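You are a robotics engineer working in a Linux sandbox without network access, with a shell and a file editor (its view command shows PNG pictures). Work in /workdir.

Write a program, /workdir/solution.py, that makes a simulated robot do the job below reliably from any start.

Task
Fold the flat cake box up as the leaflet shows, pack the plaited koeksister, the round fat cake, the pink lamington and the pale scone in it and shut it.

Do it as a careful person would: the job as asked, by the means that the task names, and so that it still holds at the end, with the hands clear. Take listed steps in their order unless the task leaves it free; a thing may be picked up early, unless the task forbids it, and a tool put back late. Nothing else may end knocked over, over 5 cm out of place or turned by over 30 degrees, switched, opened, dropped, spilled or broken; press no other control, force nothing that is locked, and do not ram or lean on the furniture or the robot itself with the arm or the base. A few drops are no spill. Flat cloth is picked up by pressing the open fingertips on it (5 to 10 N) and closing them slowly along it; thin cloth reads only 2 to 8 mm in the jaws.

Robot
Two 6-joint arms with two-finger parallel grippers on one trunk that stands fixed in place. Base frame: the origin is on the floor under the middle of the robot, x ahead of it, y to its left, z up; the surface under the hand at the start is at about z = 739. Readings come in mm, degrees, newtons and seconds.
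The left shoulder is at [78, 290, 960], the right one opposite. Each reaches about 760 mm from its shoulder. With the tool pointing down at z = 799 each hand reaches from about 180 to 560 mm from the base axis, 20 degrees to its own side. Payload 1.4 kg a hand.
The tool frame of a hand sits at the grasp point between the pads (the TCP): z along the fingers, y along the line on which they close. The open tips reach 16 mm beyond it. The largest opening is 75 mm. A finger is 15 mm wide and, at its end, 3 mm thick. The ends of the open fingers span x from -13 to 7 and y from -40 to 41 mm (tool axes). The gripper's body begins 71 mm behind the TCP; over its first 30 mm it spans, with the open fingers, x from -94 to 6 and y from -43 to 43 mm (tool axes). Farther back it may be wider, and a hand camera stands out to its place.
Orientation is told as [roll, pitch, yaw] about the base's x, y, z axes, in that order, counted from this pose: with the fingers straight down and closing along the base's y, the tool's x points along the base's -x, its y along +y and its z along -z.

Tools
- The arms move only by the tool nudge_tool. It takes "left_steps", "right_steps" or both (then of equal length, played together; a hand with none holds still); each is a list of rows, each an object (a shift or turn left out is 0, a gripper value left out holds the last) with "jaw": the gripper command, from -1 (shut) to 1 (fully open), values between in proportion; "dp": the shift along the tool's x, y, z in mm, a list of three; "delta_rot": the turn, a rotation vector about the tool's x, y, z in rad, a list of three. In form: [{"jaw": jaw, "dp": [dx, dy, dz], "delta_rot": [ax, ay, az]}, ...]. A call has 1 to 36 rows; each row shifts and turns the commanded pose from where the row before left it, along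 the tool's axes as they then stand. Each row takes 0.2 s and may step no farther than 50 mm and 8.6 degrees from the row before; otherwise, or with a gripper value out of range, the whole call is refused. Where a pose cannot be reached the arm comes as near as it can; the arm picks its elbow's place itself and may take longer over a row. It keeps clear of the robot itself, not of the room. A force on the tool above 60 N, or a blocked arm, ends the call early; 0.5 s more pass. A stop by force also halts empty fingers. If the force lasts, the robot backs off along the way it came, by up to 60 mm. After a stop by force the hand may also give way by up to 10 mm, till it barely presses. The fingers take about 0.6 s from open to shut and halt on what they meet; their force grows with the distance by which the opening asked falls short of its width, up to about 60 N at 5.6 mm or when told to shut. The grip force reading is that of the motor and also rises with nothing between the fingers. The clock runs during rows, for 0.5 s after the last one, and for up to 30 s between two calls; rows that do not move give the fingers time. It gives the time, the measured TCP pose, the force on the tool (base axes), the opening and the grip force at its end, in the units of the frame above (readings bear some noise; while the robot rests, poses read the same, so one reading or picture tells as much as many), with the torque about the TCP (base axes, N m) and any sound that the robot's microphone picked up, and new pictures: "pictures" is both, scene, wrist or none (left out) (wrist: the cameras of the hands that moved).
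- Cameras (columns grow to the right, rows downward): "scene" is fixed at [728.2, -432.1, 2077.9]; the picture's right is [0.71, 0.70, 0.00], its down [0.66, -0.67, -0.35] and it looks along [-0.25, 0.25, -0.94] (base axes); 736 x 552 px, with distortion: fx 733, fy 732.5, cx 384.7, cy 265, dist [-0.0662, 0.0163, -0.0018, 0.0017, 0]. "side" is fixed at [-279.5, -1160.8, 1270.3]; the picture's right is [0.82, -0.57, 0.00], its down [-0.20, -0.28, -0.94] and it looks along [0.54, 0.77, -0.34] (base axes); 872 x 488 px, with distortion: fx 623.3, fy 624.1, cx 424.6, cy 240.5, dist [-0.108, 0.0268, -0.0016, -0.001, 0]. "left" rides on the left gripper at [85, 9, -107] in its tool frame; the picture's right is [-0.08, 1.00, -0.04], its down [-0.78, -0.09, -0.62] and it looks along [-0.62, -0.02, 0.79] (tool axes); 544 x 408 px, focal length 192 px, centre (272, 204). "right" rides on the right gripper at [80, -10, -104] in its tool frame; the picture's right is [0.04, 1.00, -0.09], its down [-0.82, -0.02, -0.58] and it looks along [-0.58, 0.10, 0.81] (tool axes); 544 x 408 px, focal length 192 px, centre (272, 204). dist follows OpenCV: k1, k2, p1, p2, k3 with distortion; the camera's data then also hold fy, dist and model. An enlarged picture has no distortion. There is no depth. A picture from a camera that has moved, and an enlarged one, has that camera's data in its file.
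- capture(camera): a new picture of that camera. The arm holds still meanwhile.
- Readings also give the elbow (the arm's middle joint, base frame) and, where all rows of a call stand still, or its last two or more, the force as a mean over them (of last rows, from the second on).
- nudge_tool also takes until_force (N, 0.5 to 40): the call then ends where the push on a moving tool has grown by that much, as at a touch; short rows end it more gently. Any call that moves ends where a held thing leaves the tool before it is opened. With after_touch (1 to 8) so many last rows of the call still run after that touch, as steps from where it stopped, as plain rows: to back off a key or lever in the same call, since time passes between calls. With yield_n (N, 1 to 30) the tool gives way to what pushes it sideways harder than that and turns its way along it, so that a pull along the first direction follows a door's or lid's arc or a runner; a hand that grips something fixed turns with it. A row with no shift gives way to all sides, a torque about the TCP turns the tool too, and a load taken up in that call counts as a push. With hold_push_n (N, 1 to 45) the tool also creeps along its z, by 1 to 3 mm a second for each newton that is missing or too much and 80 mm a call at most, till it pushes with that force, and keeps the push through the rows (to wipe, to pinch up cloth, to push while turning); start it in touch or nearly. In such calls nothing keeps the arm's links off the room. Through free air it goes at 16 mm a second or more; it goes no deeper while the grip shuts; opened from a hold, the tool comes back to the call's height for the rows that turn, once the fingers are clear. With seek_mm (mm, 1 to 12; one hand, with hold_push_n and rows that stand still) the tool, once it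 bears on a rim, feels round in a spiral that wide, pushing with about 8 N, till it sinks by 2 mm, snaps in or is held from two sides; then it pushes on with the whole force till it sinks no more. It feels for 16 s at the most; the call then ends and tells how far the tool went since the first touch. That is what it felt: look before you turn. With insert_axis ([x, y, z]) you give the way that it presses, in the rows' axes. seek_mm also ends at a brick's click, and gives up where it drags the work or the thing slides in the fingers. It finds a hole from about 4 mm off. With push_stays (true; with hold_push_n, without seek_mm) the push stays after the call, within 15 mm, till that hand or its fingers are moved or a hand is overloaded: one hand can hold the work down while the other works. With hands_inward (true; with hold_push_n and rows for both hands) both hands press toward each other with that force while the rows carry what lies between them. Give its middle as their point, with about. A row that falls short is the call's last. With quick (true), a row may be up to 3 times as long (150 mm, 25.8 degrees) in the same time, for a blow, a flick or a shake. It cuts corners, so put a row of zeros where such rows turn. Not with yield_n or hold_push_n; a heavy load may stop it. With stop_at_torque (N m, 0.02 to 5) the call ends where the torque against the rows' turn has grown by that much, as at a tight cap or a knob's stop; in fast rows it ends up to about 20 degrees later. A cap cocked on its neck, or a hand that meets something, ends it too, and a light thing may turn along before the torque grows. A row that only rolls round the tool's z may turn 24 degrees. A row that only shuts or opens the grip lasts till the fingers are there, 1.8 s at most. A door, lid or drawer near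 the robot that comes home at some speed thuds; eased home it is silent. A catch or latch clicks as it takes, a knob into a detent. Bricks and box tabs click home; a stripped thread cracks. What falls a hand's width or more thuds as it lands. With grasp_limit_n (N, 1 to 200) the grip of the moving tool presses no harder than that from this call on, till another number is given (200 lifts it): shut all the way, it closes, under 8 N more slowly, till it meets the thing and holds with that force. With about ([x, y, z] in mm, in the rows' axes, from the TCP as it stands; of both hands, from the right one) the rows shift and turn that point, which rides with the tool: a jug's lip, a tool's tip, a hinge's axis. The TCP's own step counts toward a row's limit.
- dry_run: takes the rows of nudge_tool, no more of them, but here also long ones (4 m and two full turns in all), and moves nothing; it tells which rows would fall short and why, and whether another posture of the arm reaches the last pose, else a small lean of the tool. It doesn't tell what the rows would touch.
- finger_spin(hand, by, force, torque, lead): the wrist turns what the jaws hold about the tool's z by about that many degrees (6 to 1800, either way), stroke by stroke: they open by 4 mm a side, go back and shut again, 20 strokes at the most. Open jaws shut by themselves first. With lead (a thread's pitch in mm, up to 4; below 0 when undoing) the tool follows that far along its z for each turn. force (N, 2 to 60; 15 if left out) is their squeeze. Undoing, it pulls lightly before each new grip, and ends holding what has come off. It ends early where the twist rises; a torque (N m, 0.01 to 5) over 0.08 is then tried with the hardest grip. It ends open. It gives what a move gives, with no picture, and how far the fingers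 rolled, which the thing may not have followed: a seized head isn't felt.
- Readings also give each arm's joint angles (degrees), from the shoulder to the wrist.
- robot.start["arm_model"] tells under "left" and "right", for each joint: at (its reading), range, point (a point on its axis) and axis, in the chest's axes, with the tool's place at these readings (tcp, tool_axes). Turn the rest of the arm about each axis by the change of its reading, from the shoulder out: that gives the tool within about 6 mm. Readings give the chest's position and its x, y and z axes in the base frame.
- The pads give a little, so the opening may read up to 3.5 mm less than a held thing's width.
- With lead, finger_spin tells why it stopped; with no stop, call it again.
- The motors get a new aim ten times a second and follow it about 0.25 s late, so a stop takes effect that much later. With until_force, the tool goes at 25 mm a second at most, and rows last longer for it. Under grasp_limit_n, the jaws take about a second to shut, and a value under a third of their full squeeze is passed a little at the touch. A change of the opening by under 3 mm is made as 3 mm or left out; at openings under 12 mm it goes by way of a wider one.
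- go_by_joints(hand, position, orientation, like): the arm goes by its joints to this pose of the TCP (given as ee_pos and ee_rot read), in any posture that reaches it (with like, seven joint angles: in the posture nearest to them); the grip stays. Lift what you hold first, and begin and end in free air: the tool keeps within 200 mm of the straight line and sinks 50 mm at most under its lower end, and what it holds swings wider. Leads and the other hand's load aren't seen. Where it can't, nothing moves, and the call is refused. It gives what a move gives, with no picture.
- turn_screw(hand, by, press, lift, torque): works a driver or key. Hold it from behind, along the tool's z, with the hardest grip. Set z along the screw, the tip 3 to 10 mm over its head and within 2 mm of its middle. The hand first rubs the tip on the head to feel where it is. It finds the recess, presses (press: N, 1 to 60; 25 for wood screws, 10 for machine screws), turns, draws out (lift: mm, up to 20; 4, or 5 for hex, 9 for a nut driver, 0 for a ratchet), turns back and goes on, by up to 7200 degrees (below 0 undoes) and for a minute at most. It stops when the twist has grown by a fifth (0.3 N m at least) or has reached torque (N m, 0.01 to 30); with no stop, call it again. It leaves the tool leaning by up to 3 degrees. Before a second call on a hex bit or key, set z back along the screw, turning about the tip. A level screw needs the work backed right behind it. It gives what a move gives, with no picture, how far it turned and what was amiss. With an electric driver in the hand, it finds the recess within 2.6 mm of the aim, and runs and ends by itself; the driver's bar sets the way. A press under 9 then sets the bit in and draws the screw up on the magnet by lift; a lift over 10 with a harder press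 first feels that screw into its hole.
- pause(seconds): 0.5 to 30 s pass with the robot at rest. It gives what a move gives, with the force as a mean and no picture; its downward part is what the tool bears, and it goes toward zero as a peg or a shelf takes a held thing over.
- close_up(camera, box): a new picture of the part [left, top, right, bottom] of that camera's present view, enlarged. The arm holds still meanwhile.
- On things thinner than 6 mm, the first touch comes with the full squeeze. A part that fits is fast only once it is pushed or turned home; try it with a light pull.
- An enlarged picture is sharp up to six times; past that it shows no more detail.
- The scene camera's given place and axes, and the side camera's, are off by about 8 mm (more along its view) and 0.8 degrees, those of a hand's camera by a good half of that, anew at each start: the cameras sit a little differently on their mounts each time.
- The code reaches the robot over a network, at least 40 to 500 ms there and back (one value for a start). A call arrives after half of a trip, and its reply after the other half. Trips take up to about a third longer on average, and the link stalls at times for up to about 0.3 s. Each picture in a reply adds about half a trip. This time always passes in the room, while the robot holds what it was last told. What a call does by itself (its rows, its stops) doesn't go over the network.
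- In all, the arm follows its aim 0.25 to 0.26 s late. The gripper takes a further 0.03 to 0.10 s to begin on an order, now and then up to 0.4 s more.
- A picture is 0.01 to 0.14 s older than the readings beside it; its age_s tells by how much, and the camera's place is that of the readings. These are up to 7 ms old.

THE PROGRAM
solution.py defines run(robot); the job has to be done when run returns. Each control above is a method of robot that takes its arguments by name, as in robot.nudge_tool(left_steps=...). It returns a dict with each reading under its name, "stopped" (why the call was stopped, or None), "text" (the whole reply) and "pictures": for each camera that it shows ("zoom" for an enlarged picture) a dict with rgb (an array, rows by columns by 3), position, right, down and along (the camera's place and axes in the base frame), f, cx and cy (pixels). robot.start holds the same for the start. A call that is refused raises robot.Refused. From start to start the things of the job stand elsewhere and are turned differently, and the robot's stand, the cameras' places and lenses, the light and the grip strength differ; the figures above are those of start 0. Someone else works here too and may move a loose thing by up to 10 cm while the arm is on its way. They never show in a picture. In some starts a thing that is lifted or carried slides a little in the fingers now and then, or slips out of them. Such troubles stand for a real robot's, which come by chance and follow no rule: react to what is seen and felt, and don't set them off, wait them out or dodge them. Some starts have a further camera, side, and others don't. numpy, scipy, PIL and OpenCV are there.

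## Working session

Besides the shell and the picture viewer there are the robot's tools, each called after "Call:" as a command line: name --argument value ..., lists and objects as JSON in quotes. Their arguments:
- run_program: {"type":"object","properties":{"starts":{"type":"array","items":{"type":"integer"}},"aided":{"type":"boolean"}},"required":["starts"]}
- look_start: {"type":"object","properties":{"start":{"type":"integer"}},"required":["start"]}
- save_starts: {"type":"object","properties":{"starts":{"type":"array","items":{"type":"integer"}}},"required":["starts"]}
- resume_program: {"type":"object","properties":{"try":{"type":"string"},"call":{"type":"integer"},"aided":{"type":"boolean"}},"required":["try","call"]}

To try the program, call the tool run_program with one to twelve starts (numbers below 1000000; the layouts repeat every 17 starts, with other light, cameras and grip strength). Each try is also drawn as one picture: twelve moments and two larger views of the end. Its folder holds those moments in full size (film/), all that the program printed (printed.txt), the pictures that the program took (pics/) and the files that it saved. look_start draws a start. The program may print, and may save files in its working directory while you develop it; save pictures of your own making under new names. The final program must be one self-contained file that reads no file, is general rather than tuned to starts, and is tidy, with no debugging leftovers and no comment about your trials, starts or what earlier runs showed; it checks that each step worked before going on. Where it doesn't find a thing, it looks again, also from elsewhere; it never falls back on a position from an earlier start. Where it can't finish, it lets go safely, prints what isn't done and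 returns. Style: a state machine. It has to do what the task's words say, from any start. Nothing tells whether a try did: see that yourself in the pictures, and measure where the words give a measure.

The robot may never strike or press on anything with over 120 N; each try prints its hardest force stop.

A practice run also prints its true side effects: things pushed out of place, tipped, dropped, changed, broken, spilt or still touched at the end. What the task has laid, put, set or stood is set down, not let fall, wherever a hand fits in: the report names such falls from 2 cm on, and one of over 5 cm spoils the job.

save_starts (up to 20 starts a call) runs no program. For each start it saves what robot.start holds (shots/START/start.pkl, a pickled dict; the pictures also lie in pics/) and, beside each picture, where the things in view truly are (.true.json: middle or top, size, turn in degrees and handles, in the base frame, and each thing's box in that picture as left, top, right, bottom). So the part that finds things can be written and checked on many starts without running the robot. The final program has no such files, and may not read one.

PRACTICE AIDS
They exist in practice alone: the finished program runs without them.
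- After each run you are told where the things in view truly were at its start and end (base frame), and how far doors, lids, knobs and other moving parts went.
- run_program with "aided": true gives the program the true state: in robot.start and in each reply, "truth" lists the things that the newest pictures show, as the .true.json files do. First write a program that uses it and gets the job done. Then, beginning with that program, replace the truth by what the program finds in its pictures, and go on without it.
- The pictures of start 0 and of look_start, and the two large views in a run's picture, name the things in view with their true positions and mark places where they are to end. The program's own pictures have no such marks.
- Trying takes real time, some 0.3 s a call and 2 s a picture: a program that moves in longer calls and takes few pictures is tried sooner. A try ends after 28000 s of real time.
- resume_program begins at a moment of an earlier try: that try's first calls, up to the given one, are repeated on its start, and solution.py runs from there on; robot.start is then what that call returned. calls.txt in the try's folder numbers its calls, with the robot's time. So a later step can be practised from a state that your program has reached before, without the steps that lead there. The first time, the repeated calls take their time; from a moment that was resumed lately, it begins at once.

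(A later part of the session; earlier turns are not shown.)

```bash
cd /workdir && cat dev/k1_geom.py dev/k2_vision.py
```

```text
import itertools
from collections import namedtuple

import cv2
import numpy as np
from scipy import ndimage
from scipy.optimize import least_squares
from scipy.spatial.distance import cdist
from scipy.spatial.transform import Rotation

# ---------------------------------------------------------------- geometry

X, Y, Z = np.eye(3)
TOOL_DOWN = np.diag([-1.0, 1.0, -1.0])


def unit(v):
    v = np.asarray(v, float)
    return v / (np.linalg.norm(v, axis=-1, keepdims=True) + 1e-12)


def sind(a):
    return np.sin(np.radians(a))


def cosd(a):
    return np.cos(np.radians(a))


def wrap(a):
    return (a + 180.0) % 360.0 - 180.0


def bearing(v):
    return np.degrees(np.arctan2(v[1], v[0]))


def heading(a):
    return np.array([cosd(a), sind(a), 0.0])


def cross(a, b):
    return np.array([a[1] * b[2] - a[2] * b[1], a[2] * b[0] - a[0] * b[2], a[0] * b[1] - a[1] * b[0]])


def rotvec(v):
    return cv2.Rodrigues(np.asarray(v, float))[0]


def turn(axis, degrees):
    return rotvec(np.asarray(axis, float) * np.radians(degrees))


def log_rot(R):
    return Rotation.from_matrix(R).as_rotvec()


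def pose(R=np.eye(3), p=(0, 0, 0)):
    T = np.eye(4)
    T[:3, :3], T[:3, 3] = R, p
    return T


def inv(T):
    return pose(T[:3, :3].T, -T[:3, :3].T @ T[:3, 3])


def apply(T, points):
    return np.asarray(points, float) @ T[:3, :3].T + T[:3, 3]


def about(point, axis, degrees):
    R = turn(axis, degrees)
    return pose(R, np.asarray(point, float) - R @ point)


def shifted(T, by):
    return pose(T[:3, :3], T[:3, 3] + by)


def small_pose(v):
    """Pose from a shift in mm and a rotation vector in degrees."""
    return pose(rotvec(np.radians(v[3:6])), v[:3])


def blend(A, B, s):
    R = A[:3, :3] @ rotvec(s * log_rot(A[:3, :3].T @ B[:3, :3]))
    return pose(R, (1 - s) * A[:3, 3] + s * B[:3, 3])


def gap(A, B):
    """Distance in mm and angle in degrees between two poses."""
    cosine = (np.trace(A[:3, :3].T @ B[:3, :3]) - 1) / 2
    return np.linalg.norm(A[:3, 3] - B[:3, 3]), np.degrees(np.arccos(np.clip(cosine, -1, 1)))


# ---------------------------------------------------------------- arm kinematics

ARM_FOOT = {"left": np.array([60.0, 300.0, 960.0]), "right": np.array([60.0, -300.0, 960.0])}
SHOULDER_OUT, UPPER_ARM, FOREARM, FOREARM_RISE, WRIST, HAND, HAND_OFFSET = 20.0, 264.0, 245.0, 60.0, 74.0, 166.3, 44.0
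JOINT_LOW = np.array([-145.0, -88.0, 20.0, -88.0, -88.0, -118.0])
JOINT_HIGH = np.array([145.0, 118.0, 175.0, 88.0, 88.0, 118.0])


def forward(side, q):
    """Tool pose, joint points and joint axes at the joint angles q."""
    out = heading(q[0])
    normal = cross(Z, out)

    def link(angle):
        return sind(angle) * out + cosd(angle) * Z

    shoulder = ARM_FOOT[side] + SHOULDER_OUT * out
    elbow = shoulder + UPPER_ARM * link(q[1])
    pitch = elbow + FOREARM * link(q[1] + q[2]) + FOREARM_RISE * link(q[1] + q[2] - 90)
    lean = q[1] + q[2] + q[3]
    wrist = pitch + WRIST * link(lean)
    swing = link(lean + 90)
    z = turn(swing, q[4]) @ link(lean)
    x = turn(z, q[5]) @ swing
    T = pose(np.array([x, cross(z, x), z]).T, wrist + HAND * z + HAND_OFFSET * x)
    return T, np.array([ARM_FOOT[side], shoulder, elbow, pitch, wrist, wrist]), np.array([Z, normal, normal, normal, swing, z])


def inverse(side, T):
    """Joint angles for a tool pose, and their least distance from a limit (negative: out of reach)."""
    x, z = T[:3, 0], T[:3, 2]
    wrist = T[:3, 3] - HAND * z - HAND_OFFSET * x - ARM_FOOT[side]
    q0 = bearing(wrist)
    out = heading(q0)
    lean = np.degrees(np.arctan2(z @ out, z[2])) % 360
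    along, swing = sind(lean) * out + cosd(lean) * Z, cosd(lean) * out - sind(lean) * Z
    q4 = np.degrees(np.arctan2(cross(along, z) @ swing, along @ z))
    q5 = np.degrees(np.arctan2(cross(swing, x) @ z, swing @ x))
    pitch = wrist - WRIST * along - SHOULDER_OUT * out
    span, fore = np.linalg.norm(pitch), np.hypot(FOREARM, FOREARM_RISE)
    bend = np.arccos(np.clip((span ** 2 - UPPER_ARM ** 2 - fore ** 2) / (2 * UPPER_ARM * fore), -1, 1))
    q1 = np.degrees(np.arctan2(pitch @ out, pitch[2]) - np.arctan2(fore * np.sin(bend), UPPER_ARM + fore * np.cos(bend)))
    q2 = np.degrees(bend + np.arctan2(FOREARM_RISE, FOREARM))
    q = np.array([q0, q1, q2, wrap(lean - q1 - q2), q4, q5])
    return q, min((q - JOINT_LOW).min(), (JOINT_HIGH - q).min()) - max(0.0, span - UPPER_ARM - fore)


def weight_torques(side, q):
    """Rough torque of the arm's own weight about each joint, in N m."""
    _, points, axes = forward(side, q)
    middles = np.array([points[0], *((points[1:4] + points[2:5]) / 2), points[4], points[4] + 75 * axes[5]])
    weights = 9.81e-3 * np.array([0, 1.3, 0.85, 0.46, 0.35, 0.7])
    levers = np.cumsum((weights[:, None] * middles)[::-1], 0)[::-1] - np.cumsum(weights[::-1])[::-1, None] * points
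    return levers[:, 0] * axes[:, 1] - levers[:, 1] * axes[:, 0]


def beads(a, b, radius, step):
    """A row of balls (x, y, z, radius) from a to b."""
    count = int(np.linalg.norm(np.subtract(b, a)) / step) + 2
    return np.c_[np.linspace(a, b, count), np.full(count, radius)]


def finger_balls():
    """One finger, its pad in the plane y = 0."""
    rows = []
    for z in (14.7, 12, 9, 5.5, 2, -2, -6, -11, -17, -24, -32, -41, -50, -60):
        radius = np.interp(-z, (-16, 8, 48, 70), (1.2, 3.2, 10, 10))
        heel = np.interp(-z, (-16, 28, 42), (-5, -55, -94))
        rows.append(beads((6 - radius, radius, z), (heel + radius, radius, z), radius, max(3.5, 1.5 * radius)))
    return np.concatenate(rows)


FINGER_BALLS = finger_balls()
PALM_BALLS = np.concatenate([beads((-84, y, -80), (-4, y, -80), 11, 16) for y in (-33, -11, 11, 33)]
                            + [beads((-44, 0, -110), (-44, 0, -175), 31, 20), beads((-84, 0, -92), (-84, 0, -105), 13, 20)])


def hand_balls(opening, camera):
    finger = FINGER_BALLS + (0, opening / 2, 0, 0)
    eye = camera[:3, 3] - 12 * camera[:3, 2]
    return np.concatenate([finger, finger * (1, -1, 1, 1), PALM_BALLS, beads((-15, 0, -125), eye, 7, 12), [[*eye, 18]]])


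def arm_balls(side, q, hand):
    """Balls that fill the whole arm at the joint angles q."""
    T, points, axes = forward(side, q)
    rise = FOREARM_RISE * (sind(q[1] + q[2] - 90) * heading(q[0]) + cosd(q[1] + q[2] - 90) * Z)
    return np.concatenate([np.c_[apply(T, hand[:, :3]), hand[:, 3]],
                           beads(points[4] - 55 * axes[4], points[4] - 72 * axes[4], 33, 30),
                           beads(points[3] - 8 * axes[3], points[3] + 8 * axes[3], 36, 30),
                           beads(points[2] + rise, points[3], 31, 25), beads(points[1], points[2], 42, 40)])


def ball_gap(a, b):
    return (cdist(a[:, :3], b[:, :3]) - a[:, 3:] - b[:, 3]).min()


# ---------------------------------------------------------------- the box

# Box frame: origin on the table under the middle of the bottom, y toward the front wall, x along that wall.
CARD = 3.0
SIDE_X, WALL_Y, EAR_Y, HEIGHT = 86.5, 81.5, 78.3, 51.0
LID_X, LID_Y, FLAP_Y = 82.3, -132.7, -284.6


def box_panels():
    """Each panel's parent, hinge point, hinge axis and outline in the flat blank."""
    def both(half):
        return half + [(-x, y) for x, y in reversed(half)]

    panels = {
        "bottom": (None, (0, 0), X, both([(SIDE_X, -WALL_Y), (SIDE_X, WALL_Y)])),
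        "front": ("bottom", (0, WALL_Y), X, both([(87.5, WALL_Y), (87.5, 132.5)])),
        "top": ("front", (0, 132.5), X, both([(83.5, 132.5), (83.5, 139.3)])),
        "inner": ("top", (0, 139.3), X, both([(83.5, 139.3), (80.3, 188), (64.3, 188), (62.5, 190.8), (31.5, 190.8),
                                              (29.6, 188)])),
        "back": ("bottom", (0, -WALL_Y), -X, both([(86.2, LID_Y), (86.2, -WALL_Y)])),
        "lid": ("back", (0, LID_Y), -X, both([(LID_X, FLAP_Y), (LID_X, LID_Y)])),
        "flap": ("lid", (0, FLAP_Y), -X, both([(65.5, -326.5), (77, FLAP_Y)])),
    }
    halves = {
        "side": ("bottom", (SIDE_X, 0), -Y, [(SIDE_X, -EAR_Y), (137.2, -EAR_Y), (137.2, EAR_Y), (SIDE_X, EAR_Y)]),
        "front ear": ("side", (0, EAR_Y), X, [(89, EAR_Y), (135.1, EAR_Y), (135.1, 118.2), (125, 137.8), (89, 137.8)]),
        "back ear": ("side", (0, -EAR_Y), -X, [(89.3, -135.7), (125, -135.7), (135.1, -115.7), (135.1, -EAR_Y),
                                               (89.3, -EAR_Y)]),
        "wing": ("lid", (LID_X, 0), -Y, [(LID_X, -277.2), (124.5, -261), (124.5, -185), (116, -168.6), (107.6, -155.4),
                                         (99, -145.2), (90.4, -139.7), (LID_X, -138)]),
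    }
    for name, (parent, point, axis, outline) in halves.items():
        for sign, tag in ((1, "far "), (-1, "near ")):
            panels[tag + name] = (tag + parent if parent == "side" else parent, (sign * point[0], point[1]),
                                  axis * (1, sign, 1), [(sign * x, y) for x, y in outline][::sign])
    return {name: (parent, np.array([*point, CARD / 2]), axis, np.array(outline, float))
            for name, (parent, point, axis, outline) in panels.items()}


PANELS = box_panels()
SLOTS = [np.array([(a, 72.8), (a, 77.2), (a + 36, 77.2), (a + 36, 72.8)]) for a in (29.3, -65.3)]


def panel_poses(folds):
    """Where each panel of the flat blank goes in the box frame, for creases folded by these angles."""
    poses = {}
    for name, (parent, point, axis, _) in PANELS.items():
        poses[name] = poses[parent] if parent else np.eye(4)
        if folds.get(name):
            poses[name] = poses[name] @ about(point, axis, folds[name])
    return poses


class Box:
    """Where the box lies and how far each crease is folded."""

    def __init__(self, where):
        self.pose = where
        self.folds = dict.fromkeys(PANELS, 0.0)

    def frames(self):
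        return {name: self.pose @ T for name, T in panel_poses(self.folds).items()}

    def blocks(self):
        blocks = {}
        for name, frame in self.frames().items():
            low, high = PANELS[name][3].min(0), PANELS[name][3].max(0)
            blocks[name] = Block(frame @ pose(p=(*(low + high) / 2, CARD / 2)), np.r_[high - low, CARD] / 2)
        return blocks


def lifted(points, z):
    return np.c_[points, np.broadcast_to(z, len(points))]


def outline_samples(outline, step):
    """Points along an outline that runs counter-clockwise, with their outward normals."""
    points, normals = [], []
    for a, b in zip(outline, np.roll(outline, -1, 0)):
        count = int(np.linalg.norm(b - a) / step)
        for s in (np.arange(count) + 0.5) / max(count, 1):
            points.append(a + s * (b - a))
            normals.append(unit([b[1] - a[1], a[0] - b[0]]))
    return np.array(points), np.array(normals)


def within(outline, points):
    a, b = outline[:, None], np.roll(outline, -1, 0)[:, None]
    spans = (a[..., 1] > points[:, 1]) != (b[..., 1] > points[:, 1])
    x = a[..., 0] + (points[:, 1] - a[..., 1]) * (b[..., 0] - a[..., 0]) / (b[..., 1] - a[..., 1] + 1e-12)
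    return (spans & (points[:, 0] < x)).sum(0) % 2 == 1


def blank_rim(step=4.0):
    """Points on the outer edge of the flat blank, with their outward normals."""
    points, normals = map(np.concatenate, zip(*(outline_samples(panel[3], step) for panel in PANELS.values())))
    free = np.ones(len(points), bool)
    for panel, out in itertools.product(PANELS.values(), (1.0, 4.0, 8.0)):
        free &= ~within(panel[3], points + out * normals)
    return points[free], normals[free]


RIM, RIM_NORMALS = blank_rim()


# ---------------------------------------------------------------- pictures

EDGE_BIAS = 0.25


class View:
    """A picture with its camera model; pose takes camera axes (right, down, along) to the room."""

    def __init__(self, picture):
        self.rgb = np.asarray(picture["rgb"], np.float32)
        self.focal = np.array([picture["f"], picture.get("fy", picture["f"])], float)
        self.centre = np.array([picture["cx"], picture["cy"]], float) - 0.5
        self.distortion = np.array(picture.get("dist", np.zeros(5)), float)
        axes = Rotation.from_matrix(np.array([picture[k] for k in ("right", "down", "along")]).T).as_matrix()
        self.told = pose(axes, picture["position"])
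        self.pose = self.told

    def project(self, points, camera=None):
        p = apply(inv(self.pose if camera is None else camera), points)
        depth = np.maximum(p[..., 2], 1.0)
        x, y = p[..., 0] / depth, p[..., 1] / depth
        if self.distortion.any():
            k1, k2, p1, p2, k3 = self.distortion
            r = np.minimum(x * x + y * y, 1.6)
            gain = 1 + k1 * r + k2 * r ** 2 + k3 * r ** 3
            x, y = x * gain + 2 * p1 * x * y + p2 * (r + 2 * x * x), y * gain + p1 * (r + 2 * y * y) + 2 * p2 * x * y
        return np.stack([x, y], -1) * self.focal + self.centre

    def rays(self, pixels):
        flat = ((np.asarray(pixels, float) - self.centre) / self.focal).reshape(-1, 1, 2)
        flat = cv2.undistortPoints(flat, np.eye(3), self.distortion).reshape(-1, 2)
        return unit(lifted(flat, 1.0)) @ self.pose[:3, :3].T

    def on_level(self, pixels, z):
        rays = self.rays(pixels)
        return self.pose[:3, 3] + rays * ((z - self.pose[2, 3]) / np.minimum(rays[:, 2:], -1e-3))

    def shows(self, pixels, margin=2):
        size = np.array(self.rgb.shape[1::-1])
        return ((pixels >= margin) & (pixels <= size - 1 - margin)).all(-1)

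    def sample(self, pixels, image=None):
        grid = np.clip(pixels, -9, 9999).astype(np.float32)
        grid = grid[None] if grid.ndim == 2 else grid
        values = cv2.remap(self.rgb if image is None else image, grid[..., 0], grid[..., 1], cv2.INTER_LINEAR)
        return values[0] if np.ndim(pixels) == 2 else values


def chroma(rgb):
    """Redness and blueness against green, whatever the brightness."""
    logs = np.log(np.asarray(rgb, np.float32) + 6.0)
    return np.stack([logs[..., 0] - logs[..., 1], logs[..., 2] - logs[..., 1]], -1)


def plan_view(view, z, low, high, cell):
    """The picture laid onto a level, rows along x and columns along y, and where it has any content."""
    x, y = np.meshgrid(np.arange(low[0], high[0], cell), np.arange(low[1], high[1], cell), indexing="ij")
    pixels = view.project(np.stack([x, y, np.full(x.shape, z)], -1))
    return view.sample(pixels), view.shows(pixels)


def search_blank(view, z):
    """Rough pose of the flat blank on the level z, and how well it matches (1 at best)."""
    cell, half, low = 4.0, 90, np.array([-300.0, -1000.0])
    rgb, shown = plan_view(view, z, low, (1150, 700), cell)
    tint = chroma(cv2.GaussianBlur(rgb, (0, 0), 0.8))
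    table = shown & (tint[..., 0] < -0.06)
    card = shown & (tint[..., 0] > 0.02) & (tint[..., 1] < -0.1)
    x, y = np.meshgrid(*[np.arange(-half, half + 1) * cell] * 2, indexing="ij")
    shape = np.any([within(p[3], np.c_[x.ravel(), y.ravel()]) for p in PANELS.values()], 0).reshape(x.shape)
    shape = ndimage.binary_closing(shape)
    inner = (shape & ~ndimage.binary_erosion(shape, iterations=8)).astype(np.float32)
    outer = (ndimage.binary_dilation(shape, iterations=5) & ~shape).astype(np.float32)
    pattern, signed = inner / inner.sum() - outer / outer.sum(), card.astype(np.float32) - table
    best = (-1.0, None)
    for angle in range(0, 360, 3):
        turned = cv2.warpAffine(pattern, cv2.getRotationMatrix2D((half, half), angle, 1), pattern.shape)
        _, score, _, (column, row) = cv2.minMaxLoc(cv2.matchTemplate(signed, turned, cv2.TM_CCORR))
        if score / 2 > best[0]:
            best = (score / 2, pose(turn(Z, angle), [*(low + cell * (np.array([row, column]) + half)), z]))
    return best[1], best[0]


def card_tint(view, pixels):
    """The card's chroma in this picture, from pixels most of which should lie on it."""
    tint = chroma(view.sample(pixels))[view.shows(pixels)]
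    tint = tint[(tint[:, 0] > -0.03) & (tint[:, 0] - tint[:, 1] > 0.12)]
    if len(tint) < 10:
        return np.array([0.17, -0.22])
    warmth = tint[:, 0] - tint[:, 1]
    return np.median(tint[warmth > 0.7 * np.percentile(warmth, 80)], 0)


def card_and_table(tint, card):
    """Which of these chromas are card, and which the green table."""
    warm = tint[..., 0] - tint[..., 1] > max(0.55 * (card[0] - card[1]), card[0] - card[1] - 0.2)
    return warm & (tint[..., 0] > card[0] - 0.14), tint[..., 0] < min(card[0] - 0.26, -0.05)


def align_roughly(view, camera, pivot):
    """Turn the camera (posed in the box frame) about the pivot till the blank's outline fits best."""
    tint = chroma(cv2.GaussianBlur(view.rgb, (0, 0), 1.0))
    card, table = card_and_table(tint, card_tint(view, view.project(lifted(RIM - 35 * RIM_NORMALS, CARD), camera)))
    signed = cv2.GaussianBlur(card.astype(np.float32) - table, (0, 0), 2.0)
    inner, outer = (lifted(RIM[::3] + out * RIM_NORMALS[::3], CARD) for out in (-5, 5))
    trials = [pose(p=pivot) @ small_pose(np.r_[0, 0, 0, angles]) @ pose(p=-pivot) @ camera
              for angles in itertools.product(np.arange(-8, 8.1, 2), repeat=3)]
    return max(trials, key=lambda trial: (view.sample(view.project(inner, trial), signed)
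                                          - view.sample(view.project(outer, trial), signed)).sum())


def rim_matches(view, camera, reach):
    """Where the flat blank's edge shows, near where the camera (posed in the box frame) expects it."""
    facing = ((camera[:2, 3] - RIM) * RIM_NORMALS).sum(1) > 0
    points = lifted(RIM, np.where(facing, 0.0, CARD))
    pixels = view.project(points, camera)
    along = unit(view.project(points + lifted(RIM_NORMALS[:, ::-1] * (-1, 1), 0.0), camera) - pixels)
    normals = along[:, ::-1] * (-1, 1)
    offsets = np.arange(-reach - 4, reach + 4.1, 0.5)
    lines = pixels[:, None] + offsets[:, None] * normals[:, None]
    rgb, shown = view.sample(lines), view.shows(lines, 1)
    tint = chroma(ndimage.uniform_filter1d(rgb, 5, axis=1))
    reference = card_tint(view, view.project(lifted(RIM - 25 * RIM_NORMALS, CARD), camera))
    card, table = (shown & kind for kind in card_and_table(tint, reference))
    step = np.where(card[:, :-10] & table[:, 10:], tint[:, :-10, 0] - tint[:, 10:, 0], 0.0)
    slope = -ndimage.gaussian_filter1d(2 * rgb[..., 0] - rgb[..., 1], 1.6, axis=1, order=1)[:, 5:-5]
    best = np.clip(np.argmax(slope * (step > 0.18), 1), 1, slope.shape[1] - 2)
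    rows = np.arange(len(points))
    a, b, c = slope[rows, best - 1], slope[rows, best], slope[rows, best + 1]
    good = (step[rows, best] > 0.18) & (b >= a) & (b >= c) & (b > 1)
    found = offsets[best + 5] + EDGE_BIAS + 0.25 * (a - c) / np.minimum(a - 2 * b + c, -1e-6)
    return points[good], (pixels + found[:, None] * normals)[good], normals[good]


def fit_camera_to_blank(view, camera, reaches=(14, 8, 4, 3)):
    """The camera's pose in the box frame, from a rough one, and the edge points that agree with it."""
    for reach in reaches:
        points, pixels, normals = rim_matches(view, camera, reach)
        if len(points) < 30:
            return None, None

        def misses(v):
            return np.r_[((view.project(points, camera @ small_pose(v)) - pixels) * normals).sum(1), v / 40]

        fit = least_squares(misses, np.zeros(6), loss="soft_l1" if reach > 6 else "cauchy", f_scale=reach / 6)
        camera = camera @ small_pose(fit.x)
    good = np.abs(fit.fun[:-6]) < 1.2
    return camera, (points[good], pixels[good], normals[good])
```

```bash
cd /workdir && cat dev/k3_motion.py
```

```text
# ---------------------------------------------------------------- moving the arms

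SIDES = ("left", "right")
TIP = np.array([0.5, 0.0, 16.0])
FULL_OPENING, FULL_GRIP = 75.0, 200
JOINT_GIVE = np.degrees(1 / np.array([80.0, 80.0, 80.0, 12.0, 12.0, 11.0]))
JOINT_PLAY = np.array([0.1, 0.37, 0.25, 0.25, 0.27, 0.2])
PLATFORM_CORNER = np.array([168.0, 873.0])
ERROR_MEAN = np.r_[np.zeros(6), 0.05, 0.04, 0.45, 0.6, 0, 0, 0, 0, -0.8, 0, np.zeros(6)]
ERROR_SPREAD = np.r_[0.3, 0.7, 0.7, 2, 2, 3, 0.03, 0.03, 0.15, 0.3, 15, 15, 10, 0.4, 0.7, 1.5, 3, 3, 3, 0.35, 0.35, 0.35]

# A place on a hand's way: its true pose, its opening (None: as before), and the force with which a part of it pushes.
Step = namedtuple("Step", "pose opening force part", defaults=(None, (0, 0, 0), TIP))
Block = namedtuple("Block", "pose half")


class Trouble(Exception):
    """A step did not work out."""


def attitude(back, pitch=0.0, roll=0.0):
    """Tool axes with the camera side toward the bearing back; pitch swings the tips away from that side."""
    return turn(Z, back + 180) @ TOOL_DOWN @ turn(X, roll) @ turn(Y, -pitch)


def placed(R, point, part=TIP):
    """The tool pose that puts this part of the hand at the point."""
    return pose(R, np.asarray(point, float) - R @ part)


def backed(T, distance):
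    return shifted(T, -distance * T[:3, 2])


def block_gap(balls, blocks):
    if not blocks:
        return np.inf
    poses, halves = map(np.array, zip(*blocks))
    over = np.abs((balls[None, :, :3] - poses[:, None, :3, 3]) @ poses[:, :3, :3]) - halves[:, None]
    return (np.linalg.norm(np.maximum(over, 0), axis=2) + np.minimum(over.max(2), 0) - balls[:, 3]).min()


class Arm:
    """One arm: what it reads, what it was last told, and how its readings differ from the truth."""

    def __init__(self, side, reply):
        self.side = side
        self.note(reply)
        self.opening = FULL_OPENING
        self.play, self.droop = JOINT_PLAY, np.zeros(6)
        self.halt()
        self.lens = View(reply["pictures"][side])
        self.told_mount = inv(self.reading) @ self.lens.told
        self.set_errors(np.zeros(len(ERROR_SPREAD)))

    def set_errors(self, errors):
        """Joint offsets, sag of the joints, and misplacement of the arm's foot and of its camera."""
        self.errors = errors
        values = ERROR_MEAN + errors * ERROR_SPREAD
        self.offsets, self.sag = values[:6], np.r_[0, values[6:10], 0]
        self.foot = pose(p=ARM_FOOT[self.side]) @ small_pose(values[10:16]) @ pose(p=-ARM_FOOT[self.side])
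        self.mount = self.told_mount @ small_pose(values[16:22])

    def note(self, reply):
        R = Rotation.from_euler("xyz", reply[self.side + "_ee_rot"], degrees=True).as_matrix() @ TOOL_DOWN
        self.reading = pose(R, reply[self.side + "_ee_pos"])
        self.q = inverse(self.side, self.reading)[0]
        self.force = np.array(reply[self.side + "_wrist_force"], float)
        self.width, self.grip = reply[self.side + "_width"], reply[self.side + "_grasp_force"]

    def halt(self):
        """After a stop, the motors aim at where they are."""
        self.command, self.aim, self.lead = self.reading, self.q, np.zeros(6)

    def true(self, q, load=0.0):
        """The true pose of the tool at these joint readings."""
        return self.foot @ forward(self.side, q + self.offsets + self.sag * (weight_torques(self.side, q) - load))[0]

    @property
    def pose(self):
        return self.true(self.q, (self.aim - self.q) / JOINT_GIVE)

    def joints(self, step):
        """The joint readings to aim at for a step, and their least distance from a limit."""
        true = inv(self.foot) @ step.pose
        q, margin = inverse(self.side, true)
        aim = q - self.offsets - self.sag * weight_torques(self.side, q)
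        if np.any(step.force):
            _, points, axes = forward(self.side, q)
            aim += (JOINT_GIVE + self.sag) * (np.cross(axes, apply(true, step.part) - points) @ step.force) / 1000
        spare = min((aim - JOINT_LOW).min(), (JOINT_HIGH - aim).min())
        return np.clip(aim, JOINT_LOW, JOINT_HIGH), spare if margin > -6 else min(spare, margin)

    def aim_at(self, step):
        if self.joints(Step(step.pose))[1] < -1.5:
            raise Trouble("the %s arm can't reach %s" % (self.side, step.pose[:3, 3].round()))
        return self.joints(step)[0]

    def row(self, aim, opening):
        """The row that takes the joints to aim, leading each by what its friction holds back."""
        self.lead = np.clip(self.lead + 1.5 * (aim - self.aim), self.droop - self.play, self.droop + self.play)
        command = forward(self.side, aim + self.lead)[0]
        step = inv(self.command) @ command
        self.command, self.aim, self.opening = command, aim, opening
        return {"dp": step[:3, 3].tolist(), "delta_rot": log_rot(step[:3, :3]).tolist(),
                "jaw": float(np.clip(2 * opening / FULL_OPENING - 1, -1, 1))}

    def balls(self, q, opening):
        true = q + self.offsets + self.sag * weight_torques(self.side, q)
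        balls = arm_balls(self.side, true, hand_balls(opening, self.mount))
        return np.c_[apply(self.foot, balls[:, :3]), balls[:, 3]]

    def platform_gap(self, balls):
        """How far the arm, beyond its upper link, keeps from the plate that the arms stand on."""
        over = apply(inv(self.foot), balls[:-8, :3])[:, ::2] - PLATFORM_CORNER
        return (np.linalg.norm(np.maximum(over, 0), axis=1) + np.minimum(over.max(1), 0) - balls[:-8, 3]).min()


class Rig:
    """Both arms and the cameras."""

    def __init__(self, robot):
        self.robot = robot
        self.reply = robot.start
        self.arms = {side: Arm(side, robot.start) for side in SIDES}
        self.left, self.right = self.arms["left"], self.arms["right"]

    def other(self, arm):
        return self.left if arm is self.right else self.right

    def call(self, tool, **arguments):
        self.reply = getattr(self.robot, tool)(**arguments)
        if "left_ee_pos" in self.reply:
            for arm in self.arms.values():
                arm.note(self.reply)
        return self.reply

    def play(self, arm, stops, speed, rest=0, **options):
        """Take an arm through stops (six joints and the opening), at no more than speed mm a row."""
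        path = [np.r_[arm.aim, arm.opening]]
        for stop in stops:
            fine = np.linspace(path[-1], stop, 9)
            poses = [forward(arm.side, q)[0] for q in fine]
            costs = np.cumsum([0] + [max(np.divide(gap(a, b), (speed, min(7.2, speed / 2)))) + 1e-6
                                     for a, b in zip(poses, poses[1:])])
            shares = np.interp(np.linspace(0, costs[-1], int(costs[-1]) + 2)[1:], costs, np.linspace(0, 1, 9))
            path += list(fine[0] + shares[:, None] * (stop - fine[0]))
        path = path[1:] + path[-1:] * rest
        for first in range(0, len(path), 36):
            rows = [arm.row(stop[:6], stop[6]) for stop in path[first:first + 36]]
            reply = self.call("nudge_tool", **{arm.side + "_steps": rows}, **options)
            if reply["stopped"] or "out of reach" in reply["text"]:
                arm.halt()
                raise Trouble("the %s arm stopped: %s" % (arm.side, reply["stopped"] or "out of reach"))

    def move(self, arm, steps, speed=25.0, opening=None, rest=0, **options):
        """Take a hand through steps along straight lines; an opening given here holds from the start and for all."""
        arm.opening = arm.opening if opening is None else opening
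        stops = [np.r_[arm.aim, arm.opening]]
        for step in steps:
            a, b = forward(arm.side, stops[-1])[0], forward(arm.side, arm.aim_at(step))[0]
            count = int(max(np.divide(gap(a, b), (0.97 * speed, 0.97 * min(7.2, speed / 2))))) + 1
            goal = step.opening if opening is None and step.opening is not None else stops[-1][6]
            stops += [np.r_[inverse(arm.side, blend(a, b, s))[0], stops[-1][6] + s * (goal - stops[-1][6])]
                      for s in np.arange(1, count + 1) / count]
        self.play(arm, stops[1:] or stops, speed, rest, **options)

    def wait(self, seconds):
        self.call("pause", seconds=seconds)

    def look(self, camera, box=None):
        if box is None:
            view = View(self.call("capture", camera=camera)["pictures"][camera])
        else:
            view = View(self.call("close_up", camera=camera, box=[int(v) for v in box])["pictures"]["zoom"])
        if camera in SIDES:
            view.pose = self.arms[camera].pose @ self.arms[camera].mount
        return view


class Room:
    """What the arms must keep clear of, and the ways round it."""

    MARGIN = 22.0

    def __init__(self, rig, box):
        self.rig, self.box = rig, box
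        self.fixtures = []
        self.random = np.random.default_rng(0)

    def gauge(self, arm, opening, without=()):
        """A function that tells how far the arm, at given joints, is from everything but the named panels."""
        other = self.rig.other(arm)
        neighbour = other.balls(other.q, other.width)
        neighbour = neighbour[(neighbour[:, 3] > 6) | (np.arange(len(neighbour)) % 4 == 0)]
        blocks = self.fixtures + [block for name, block in self.box.blocks().items() if name not in without]

        def clearance(q):
            balls = arm.balls(q, opening)
            return min(block_gap(balls, blocks), (balls[:, 2] - balls[:, 3]).min() - self.box.pose[2, 3],
                       ball_gap(balls, neighbour) - 10, arm.platform_gap(balls) - 5)
        return clearance

    def detours(self, arm, start, goal):
        """Lists of joint stops between start and goal, the plainest first."""
        def raised(q, height):
            return inverse(arm.side, shifted(forward(arm.side, q)[0], height * Z))[0]

        yield []
        for height in (35, 70, 120, 190):
            yield [raised((start + goal) / 2, height)]
            yield [raised(start, height)]
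            yield [raised(goal, height)]
            yield [raised(start, height), raised(goal, height)]
        for _ in range(120):
            ends = [raised(q, self.random.uniform(0, 200)) for q in (start, goal)]
            yield [q + self.random.normal(0, (15, 15, 15, 25, 25, 20)) for q in ends]

    def route(self, arm, goal, opening):
        """Joint stops that lead to the goal; the margin tapers off toward ends that are close to something."""
        clearance = self.gauge(arm, opening)
        ends = np.array([clearance(arm.aim), clearance(goal)])
        best = (-np.inf, None)
        for vias in self.detours(arm, arm.aim, goal):
            stops = np.array([arm.aim, *(np.clip(q, JOINT_LOW + 2, JOINT_HIGH - 2) for q in vias), goal])
            lengths = np.cumsum([0, *np.linalg.norm(np.diff(stops, axis=0) * (6, 4, 5, 3, 3, 2), axis=1)])
            worst = np.inf
            for s in self.random.permutation(np.arange(8, lengths[-1], 16)):
                need = min(self.MARGIN, *(ends - 3 + 0.15 * np.maximum(np.array([s, lengths[-1] - s]) - 40, 0)))
                worst = min(worst, clearance(np.array([np.interp(s, lengths, joint) for joint in stops.T])) - need)
                if worst <= best[0]:
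                    break
            if worst > best[0]:
                best = (worst, stops[1:])
            if worst >= 0:
                break
        if best[0] < -10:
            raise Trouble("the %s arm finds no free way" % arm.side)
        return best[1]

    def go(self, arm, step, speed=42.0, **options):
        """Take a hand through free air to a step."""
        stops = self.route(arm, arm.aim_at(step), max(arm.width, step.opening or 0))
        arm.opening = arm.opening if step.opening is None else step.opening
        self.rig.play(arm, [np.r_[q, arm.opening] for q in stops], speed, **options)

    def ease(self, arm, steps, without=()):
        """How comfortably the arm can take these steps; below 0 it can't. The fingers may touch anything."""
        plans = [arm.joints(step) for step in steps]
        ease = min(margin for _, margin in plans)
        if ease < 0:
            return ease - 100
        other = self.rig.other(arm)
        neighbour = other.balls(other.q, other.width)
        blocks = self.fixtures + [block for name, block in self.box.blocks().items() if name not in without]
        for step, (aim, _) in zip(steps, plans):
            balls, asked = (arm.balls(q, step.opening or 0) for q in (arm.joints(Step(step.pose))[0], aim))
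            body = balls[2 * len(FINGER_BALLS):]
            ease = min(ease, arm.platform_gap(balls) - 6, arm.platform_gap(asked) - 6, ball_gap(balls, neighbour) - 12,
                       2 * block_gap(body, blocks) - 4, 2 * ((body[:, 2] - body[:, 3]).min() - self.box.pose[2, 3]) - 10)
        return ease
```

```bash
cd /workdir && cat dev/k5_fold.py
```

```text
# ---------------------------------------------------------------- folding card

INNER, MIDDLE, OUTER = -1, 0, 1
PITCHES = (0, 10, -10, 20, 30)
# For each crease: the places along it, and the pitches of the hand, from which to choose.
STANCES = {"near side": ((0, 25, -25), PITCHES), "far side": ((0, 25, -25), PITCHES), "flap": ((0, 25, -25), PITCHES),
           "near wing": ((-15, -30, 0), PITCHES), "far wing": ((15, 30, 0), PITCHES), "top": ((0,), (23,)),
           "bottom": ((-22,), PITCHES), "front": ((0,), (23, 12, 0))}


class Stance:
    """How a hand stands at a crease. The frame has x along the crease, y toward the panel's edge, z up from the table."""

    def __init__(self, frame, back, pitch):
        self.frame, self.axes = frame, attitude(back, pitch)
        self.tip = TIP + 5.5 * np.clip(pitch / 5, -1, 1) * X

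    def step(self, y, z, roll, width=0.0, finger=MIDDLE, inward=0.0, down=0.0):
        """One fingertip at (y, z), the hand leaning inward by roll, and pushing inward and down with so many newtons."""
        part = self.tip + finger * width / 2 * self.axes[1]
        return Step(self.frame @ placed(turn(X, roll) @ self.axes, (0, y, z), part), width,
                    self.frame[:3, :3] @ (0, -inward, -down), part)

    def place(self, arm, finger):
        """Where one of the arm's fingertips is now, as (y, z)."""
        return apply(inv(self.frame) @ arm.pose, self.tip + finger * arm.width / 2 * self.axes[1])[1:]


def lineage(name):
    return [name, *lineage(PANELS[name][0])] if PANELS[name][0] else []


def withdrawn(step, distance):
    return Step(backed(step.pose, distance), step.opening)


def above(step, height):
    return Step(shifted(step.pose, height * Z), step.opening)


class Hands:
    """The moves that fold card."""

    def __init__(self, rig, room, box):
        self.rig, self.room, self.box = rig, room, box

    def crease_frame(self, name, along=0.0):
        _, point, axis, outline = PANELS[name]
        middle = point + axis * (along + axis[:2] @ ((outline.min(0) + outline.max(0)) / 2 - point[:2]))
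        return self.box.pose @ pose(np.array([axis, cross(Z, axis), Z]).T, middle * (1, 1, 0))

    def edge(self, name):
        """How far out from its crease, and how high above it, a panel's free edge is."""
        last = {"top": "inner", "front": "top"}.get(name, name)
        _, point, axis, outline = PANELS[last]
        corner = outline[np.argmax(outline @ cross(Z, axis)[:2])]
        return apply(inv(self.crease_frame(name)) @ self.box.frames()[last], (*corner, CARD / 2))[1:] - (0, CARD / 2)

    def expect(self, name, angle):
        self.box.folds.update({"top": 0.35 * angle, "inner": 0.65 * angle} if name == "top" else {name: angle})

    def stance(self, arm, name, steps, choices=None):
        """The easiest way for the arm to stand at a crease and take steps(stance)."""
        (places, pitches), best = choices or STANCES[name], (-np.inf, None)
        for (k, along), (m, pitch), back in itertools.product(enumerate(places), enumerate(pitches), (180, 0)):
            if best[0] < 14 - 1.5 * (k + m):
                stance = Stance(self.crease_frame(name, along), back, pitch)
                ease = self.room.ease(arm, steps(stance), [n for n in PANELS if name in lineage(n)])
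                best = max(best, (min(ease, 14) - 1.5 * (k + m) - 100 * (ease < 0), stance), key=lambda pair: pair[0])
        if best[0] < -50:
            raise Trouble("the %s hand can't get at the %s" % (arm.side, name))
        log('stance',name,best[0],apply(inv(self.box.pose),best[1].frame[:3,3]),best[1].axes[:,0]*10)
        return best[1]

    def pry(self, arm, name, top=38.0, squeeze=10):
        """Stand one fingertip on the card behind a crease, pinch the panel's edge with the other, and lever it up."""
        reach, height = self.edge(name)
        inside = np.clip(66 - reach, 12, 13 if height < 6 else 45)
        wide = min(FULL_OPENING, inside + reach + 10)
        lean = -np.degrees(1.1 * CARD / (wide - 8))

        def hand(stance, width, roll, down=0.0, inward=0.0):
            return stance.step(-inside, 0 if down else CARD, roll, width, INNER, inward, down)

        stance = self.stance(arm, name, lambda s: [above(hand(s, wide, lean), height + 22), hand(s, wide, lean, 22),
                                                   hand(s, wide, top, 22)])
        way = [(15, 70), (13, 40), (1, 20)] if name == "front" else [(0, height + 25)]
        way = [stance.step(out - inside, z, lean, wide, INNER) for out, z in way]
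        self.room.go(arm, way[0], grasp_limit_n=FULL_GRIP)
        self.rig.move(arm, way[1:] + [hand(stance, wide, lean, down) for down in (0, 0.1, 20)], 20, rest=1)
        for _ in range(6):
            width = arm.width
            self.rig.move(arm, [hand(stance, width - 8, lean, 21)], 20, 0, 3, grasp_limit_n=squeeze)
            if width - arm.width < 0.5 or arm.grip > 0.6 * squeeze:
                break
        self.rig.move(arm, [hand(stance, arm.width - inside * roll / 55, roll, 22, max(0, roll / 12))
                            for roll in (lean + 1.5, *np.linspace(lean + 6, top, 6))], 30, 0)
        self.rig.wait(3)
        inside = -stance.place(arm, INNER)[0]
        self.rig.move(arm, [hand(stance, arm.width + 15, top - 2, 12), hand(stance, FULL_OPENING, top - 9, 10), hand(stance, FULL_OPENING, 15),
                            above(hand(stance, FULL_OPENING, 5), height + 32)], 20, FULL_OPENING, grasp_limit_n=FULL_GRIP)
        self.expect(name, 24 + 0.85 * np.degrees(np.arctan2(height, reach)))

    def bend(self, arm, name, angle, hold=0):
        """Take a raised panel by its faces and turn it about its crease, which the table backs."""
        reach, height = self.edge(name)
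        now, length = np.degrees(np.arctan2(height, reach)), np.hypot(reach, height)
        first = min(max(now - 90, -22), now - 56)
        last = max(first, 0.6 * angle - 85)
        spread = length * sind(90 + first - now)

        def hand(stance, roll, down=0.0):
            return stance.step(-14 * sind(roll), CARD / 2 + 14 * cosd(roll), roll, down=down)

        def astride(stance):
            return [stance.step(reach + 11, height + 16, first / 3, reach + 18, OUTER),
                    stance.step(reach + 10, height - 6, first * 0.7, (reach + spread) / 2 + 18, OUTER),
                    stance.step(reach + 8 + (height - 4) * sind(first), max(4, 14 + spread * sind(first)), first, spread + 17, OUTER)]

        stance = self.stance(arm, name, lambda s: astride(s) + [hand(s, angle - 90, down=4)])
        self.room.go(arm, astride(stance)[0], grasp_limit_n=FULL_GRIP)
        self.rig.move(arm, astride(stance)[1:], 15)
        self.rig.move(arm, [hand(stance, first)], 6, 0, 4, grasp_limit_n=30)
        self.rig.move(arm, [hand(stance, roll, down=4) for roll in np.linspace(first, angle - 90, 8)], 20, rest=1)
        if hold:
            self.rig.wait(hold)
        self.rig.move(arm, [hand(stance, roll) for roll in np.linspace(angle - 90, last, 6)[1:]], 20)
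        self.rig.move(arm, [hand(stance, last)] * 3 + [withdrawn(hand(stance, last), length)], 20, 50, grasp_limit_n=FULL_GRIP)
        self.expect(name, 0.58 * angle)

    def flatten(self, arm, name, angle, hold=0):
        """Stand one fingertip on the card, and push a standing panel over toward it with the other."""
        reach, height = self.edge(name)
        inside, top = min(67 - reach, 1.12 * np.hypot(reach, height)), 35.0
        first = np.clip(np.degrees(np.arctan2(height, reach)) - 65, -2, 15)

        def hand(stance, width, roll, down=0.0, inward=0.0):
            return stance.step(-inside, 0 if down else CARD, roll, width, INNER, inward, down)

        def pushed(stance, fold):
            roll = np.clip(fold - 72, first, top)
            slant = 90 + roll - fold
            touch = np.hypot(reach, height) * sind(slant) if slant > 0 else inside * sind(roll) * np.tan(np.radians(slant))
            return hand(stance, min(FULL_OPENING, inside * cosd(roll) + touch + 1.5), roll, 24, roll / 9)

        stance = self.stance(arm, name, lambda s: [above(hand(s, FULL_OPENING, first), 62), pushed(s, angle)])
        self.room.go(arm, above(hand(stance, FULL_OPENING, first), height + 14), grasp_limit_n=FULL_GRIP)
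        self.rig.move(arm, [hand(stance, FULL_OPENING, first, down) for down in (0, 0.1, 20)], 20)
        folds = np.arange(angle, np.degrees(np.arctan2(height, reach)) - 10, -7)[::-1]
        for part in np.array_split(folds, 3):
            self.rig.move(arm, [pushed(stance, fold) for fold in part], 30, grasp_limit_n=15)
        if hold:
            self.rig.wait(hold)
        inside = -stance.place(arm, INNER)[0]
        self.rig.move(arm, [hand(stance, width, top - 3, 12) for width in np.linspace(arm.width, FULL_OPENING, 4)[1:]]
                      + [hand(stance, FULL_OPENING, 18, 4), hand(stance, FULL_OPENING, 12), above(hand(stance, FULL_OPENING, 8), 62)], 20)
        self.expect(name, 0.57 * angle)

    def swing_ear(self, arm, name, angle, hold=0):
        """Take a standing ear by its faces, press its side wall on the table so that the box stays, and turn it in."""
        side, _, _, outline = PANELS[name]
        corner = np.sign(outline[0])
        sense, now = corner[0] * corner[1], self.box.folds[name]
        hinge = self.box.pose @ pose(turn(PANELS[side][2], min(self.box.folds[side] - 90, -1)), np.r_[corner * (SIDE_X, EAR_Y), 0])
        seat = apply(hinge, (0, -35 * corner[1], 0))

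        def hand(fold, down=0.0, yaw=None):
            T = hinge @ placed(attitude(180 + sense * ((fold if yaw is None else yaw) - 90)), 39 * heading(90 * corner[1] + sense * fold) + 34 * Z)
            return Step(T, 50, -down * Z, apply(inv(T), seat))

        last = 0.59 * angle
        first = next((fold for fold in np.arange(max(now, -15), 90, 5) if arm.joints(hand(fold))[1] > 4), now)
        self.room.go(arm, above(hand(now, yaw=first), 34), grasp_limit_n=FULL_GRIP)
        self.rig.move(arm, [hand(now, yaw=first), hand(first)])
        now = first
        self.rig.move(arm, [], opening=0, rest=4, grasp_limit_n=45)
        for part in np.array_split(np.linspace(now, angle, 21), 4):
            self.rig.move(arm, [hand(fold, 15) for fold in part], opening=0)
        if hold:
            self.rig.wait(hold)
        self.rig.move(arm, [hand(fold, 15) for fold in np.linspace(angle, last, 9)[1:]] + [hand(last)], opening=0)
        self.rig.move(arm, [hand(last)] * 3 + [above(hand(last), 34)], opening=36, grasp_limit_n=FULL_GRIP)
        self.expect(name, 0.58 * angle)

    def hold_down(self, arm, y, lean, force=24):
        """Press the bottom on the table with the shut fingers, the hand leaning toward the lid."""
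        def steps(stance):
            return [withdrawn(stance.step(y, CARD, lean), 75)] + [stance.step(y, 0, lean, down=down) for down in (0, force)]

        stance = self.stance(arm, "bottom", steps)
        self.room.go(arm, steps(stance)[0], grasp_limit_n=FULL_GRIP)
        self.rig.move(arm, steps(stance)[1:], 20)
        return steps(stance)[1::-1]

    def tuck(self, arm):
        """Push the raised inner wall over the ears and down with one fingertip, and shut the jaws on the doubled wall."""
        now = self.box.folds["front"]
        slope = now + self.box.folds["top"] + self.box.folds["inner"]

        def hand(stance, angle, push=0.0):
            front, top = np.interp(angle, (slope, 205), (now, 90)), self.box.folds["top"] + 2 * push
            wall = inv(self.crease_frame("front")) @ self.box.pose @ panel_poses({"front": front, "top": top, "inner": angle - front - top})["inner"]
            _, y, z = apply(wall, (0, PANELS["inner"][1][1] + np.interp(angle, (130, 180, 235), (30, 35, 41)), 0))
            outside = 59 * cosd(front) + np.interp(angle, (200, 235), (17, 6))
            return stance.step(y, z, np.interp(angle, (180, 235), (0, -14)), min(outside - y, FULL_OPENING), INNER, -push * wall[1, 2], -push * wall[2, 2])

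        stance = self.stance(arm, "front", lambda s: [above(hand(s, slope), 25), hand(s, 200), s.step(-3.4, 22, 18, down=8)],
                             ((0, -20, 20), PITCHES))
        self.room.go(arm, above(hand(stance, slope), 25), grasp_limit_n=FULL_GRIP)
        for part in np.array_split(np.linspace(slope, 235, 10), 5):
            self.rig.move(arm, [hand(stance, angle, (angle - slope) / 40) for angle in part], 10)
        self.rig.move(arm, [stance.step(-7, 18, -12, down=6)], 4, rest=3, grasp_limit_n=30)
        z = stance.place(arm, MIDDLE)[1]
        for roll in (0, 9, 18, 27, 36):
            self.rig.move(arm, [stance.step(-3.4 + roll / 4, z, roll, down=8)], 6, rest=3, grasp_limit_n=30)
        self.rig.move(arm, [stance.step(5, z, 33, down=6)], opening=0, rest=2, grasp_limit_n=6)
        self.rig.move(arm, [stance.step(5, z, 33)], opening=70, rest=2, grasp_limit_n=FULL_GRIP)
        snap('side',(0,80,40),300)
        self.rig.move(arm, [stance.step(-3.4, 50, 0), stance.step(-3.4, 95, 0)], 20, 70)

    def press_top(self, arm, force=25):
        """Press on the top of the doubled wall with the ends of both fingers."""
        def steps(back):
            T = self.box.pose @ placed(attitude(back), (0, EAR_Y, HEIGHT + CARD))
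            return [above(Step(T, 60), 25), Step(T, 60), Step(T, 60, -force * Z)]

        way = max(map(steps, (90, 270)), key=lambda way: self.room.ease(arm, way))
        self.room.go(arm, way[0], grasp_limit_n=FULL_GRIP)
        self.rig.move(arm, way[1:], 15, rest=2)
        return way[1::-1]

    def hold_front(self, arm):
        """Hold the box by its doubled wall."""
        def steps(stance):
            return [stance.step(-3.4, 85, 0, 36), stance.step(-3.4, 36, 0, 36), stance.step(-3.4, 36, 0, 36, down=6)]

        stance = self.stance(arm, "front", steps, ((0, -25), (20, 30, 40)))
        self.room.go(arm, steps(stance)[0], grasp_limit_n=FULL_GRIP)
        self.rig.move(arm, steps(stance)[1:2], 15)
        self.rig.move(arm, [], opening=0, rest=4, grasp_limit_n=30)
        self.rig.move(arm, steps(stance)[2:], opening=0)
        return steps(stance)[1::-1]

    def raise_lid(self, arm, angle=72):
        """Take the flap by its faces, and swing the lid and the back wall up."""
        def hand(stance, swing):
            frame = inv(self.crease_frame("back")) @ self.box.pose @ panel_poses({"back": swing, "flap": self.box.folds["flap"]})["flap"]
            _, y, z = apply(frame, (0, FLAP_Y - 20, CARD / 2))
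            return stance.step(y, z, swing + self.box.folds["flap"] - 90, 34)

        stance = self.stance(arm, "back", lambda s: [hand(s, swing) for swing in (0, angle / 2, angle)], ((0, 20, -20), (30, 38, 22, 45)))
        self.room.go(arm, above(hand(stance, 0), 40), grasp_limit_n=FULL_GRIP)
        self.rig.move(arm, [hand(stance, 0)], 15)
        self.rig.move(arm, [], opening=0, rest=4, grasp_limit_n=30)
        for part in np.array_split(np.linspace(0, angle, 12), 3):
            self.rig.move(arm, [hand(stance, swing) for swing in part], opening=0)
        self.rig.wait(4)
        snap()
        last = 0.58 * angle
        self.rig.move(arm, [hand(stance, swing) for swing in np.linspace(angle, last, 6)], opening=0)
        self.rig.move(arm, [hand(stance, last)] * 3 + [withdrawn(hand(stance, last), 45)], opening=34, grasp_limit_n=FULL_GRIP)

    def shut_lid(self, arm, swings):
        def hand(stance, swing, off=0.0, down=0.0):
            back = min(swing, np.interp(swing, (70, 105), (70, 90)))
            frame = inv(self.crease_frame("back")) @ self.box.pose @ panel_poses({"back": back, "lid": swing - back})["lid"]
            _, y, z = apply(frame, (0, LID_Y - np.interp(swing, (100, 130, 150, 165), (110, 117, 117, 108)), -off - 2))
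            return stance.step(y, z, np.interp(swing, (40, 130), (-64, 0)), down=down)

        if swings[0] < 100:
            self.lid_stance = self.stance(arm, "back", lambda s: [hand(s, swings[0], 25), hand(s, 110)], ((0, 25, -25), PITCHES))
            self.room.go(arm, hand(self.lid_stance, swings[0], 25), grasp_limit_n=FULL_GRIP)
        for part in np.array_split(swings, 4):
            self.rig.move(arm, [hand(self.lid_stance, swing) for swing in part], 12)
        if swings[0] > 100:
            snap()
            for down in (5, 12):
                self.rig.move(arm, [hand(self.lid_stance, 180, down=down)], 8, rest=2)
            self.rig.wait(5)
            self.rig.move(arm, [hand(self.lid_stance, 180, 10)], 8)
            self.rig.move(arm, [hand(self.lid_stance, 180, 40)], 8)
            self.rig.move(arm, [hand(self.lid_stance, 180, 120)], 15)

    def drag(self, arm, to):
        """Press both fingertips on the card and slide it toward a pose."""
        start, seat = self.box.pose, placed(attitude(180), (0, -50, CARD))
        self.room.go(arm, above(Step(start @ seat, FULL_OPENING), 25), grasp_limit_n=FULL_GRIP)
        pull = 2.5 * unit(to[:3, 3] - start[:3, 3]) - 6 * Z
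        self.rig.move(arm, [Step(start @ seat), Step(start @ seat, force=-6 * Z)], 20)
        self.rig.move(arm, [Step(blend(start, to, s) @ seat, force=pull) for s in (0.25, 0.5, 0.75, 1)], 15, rest=2)
        self.rig.move(arm, [Step(arm.pose), above(Step(arm.pose), 25)], 20)
```

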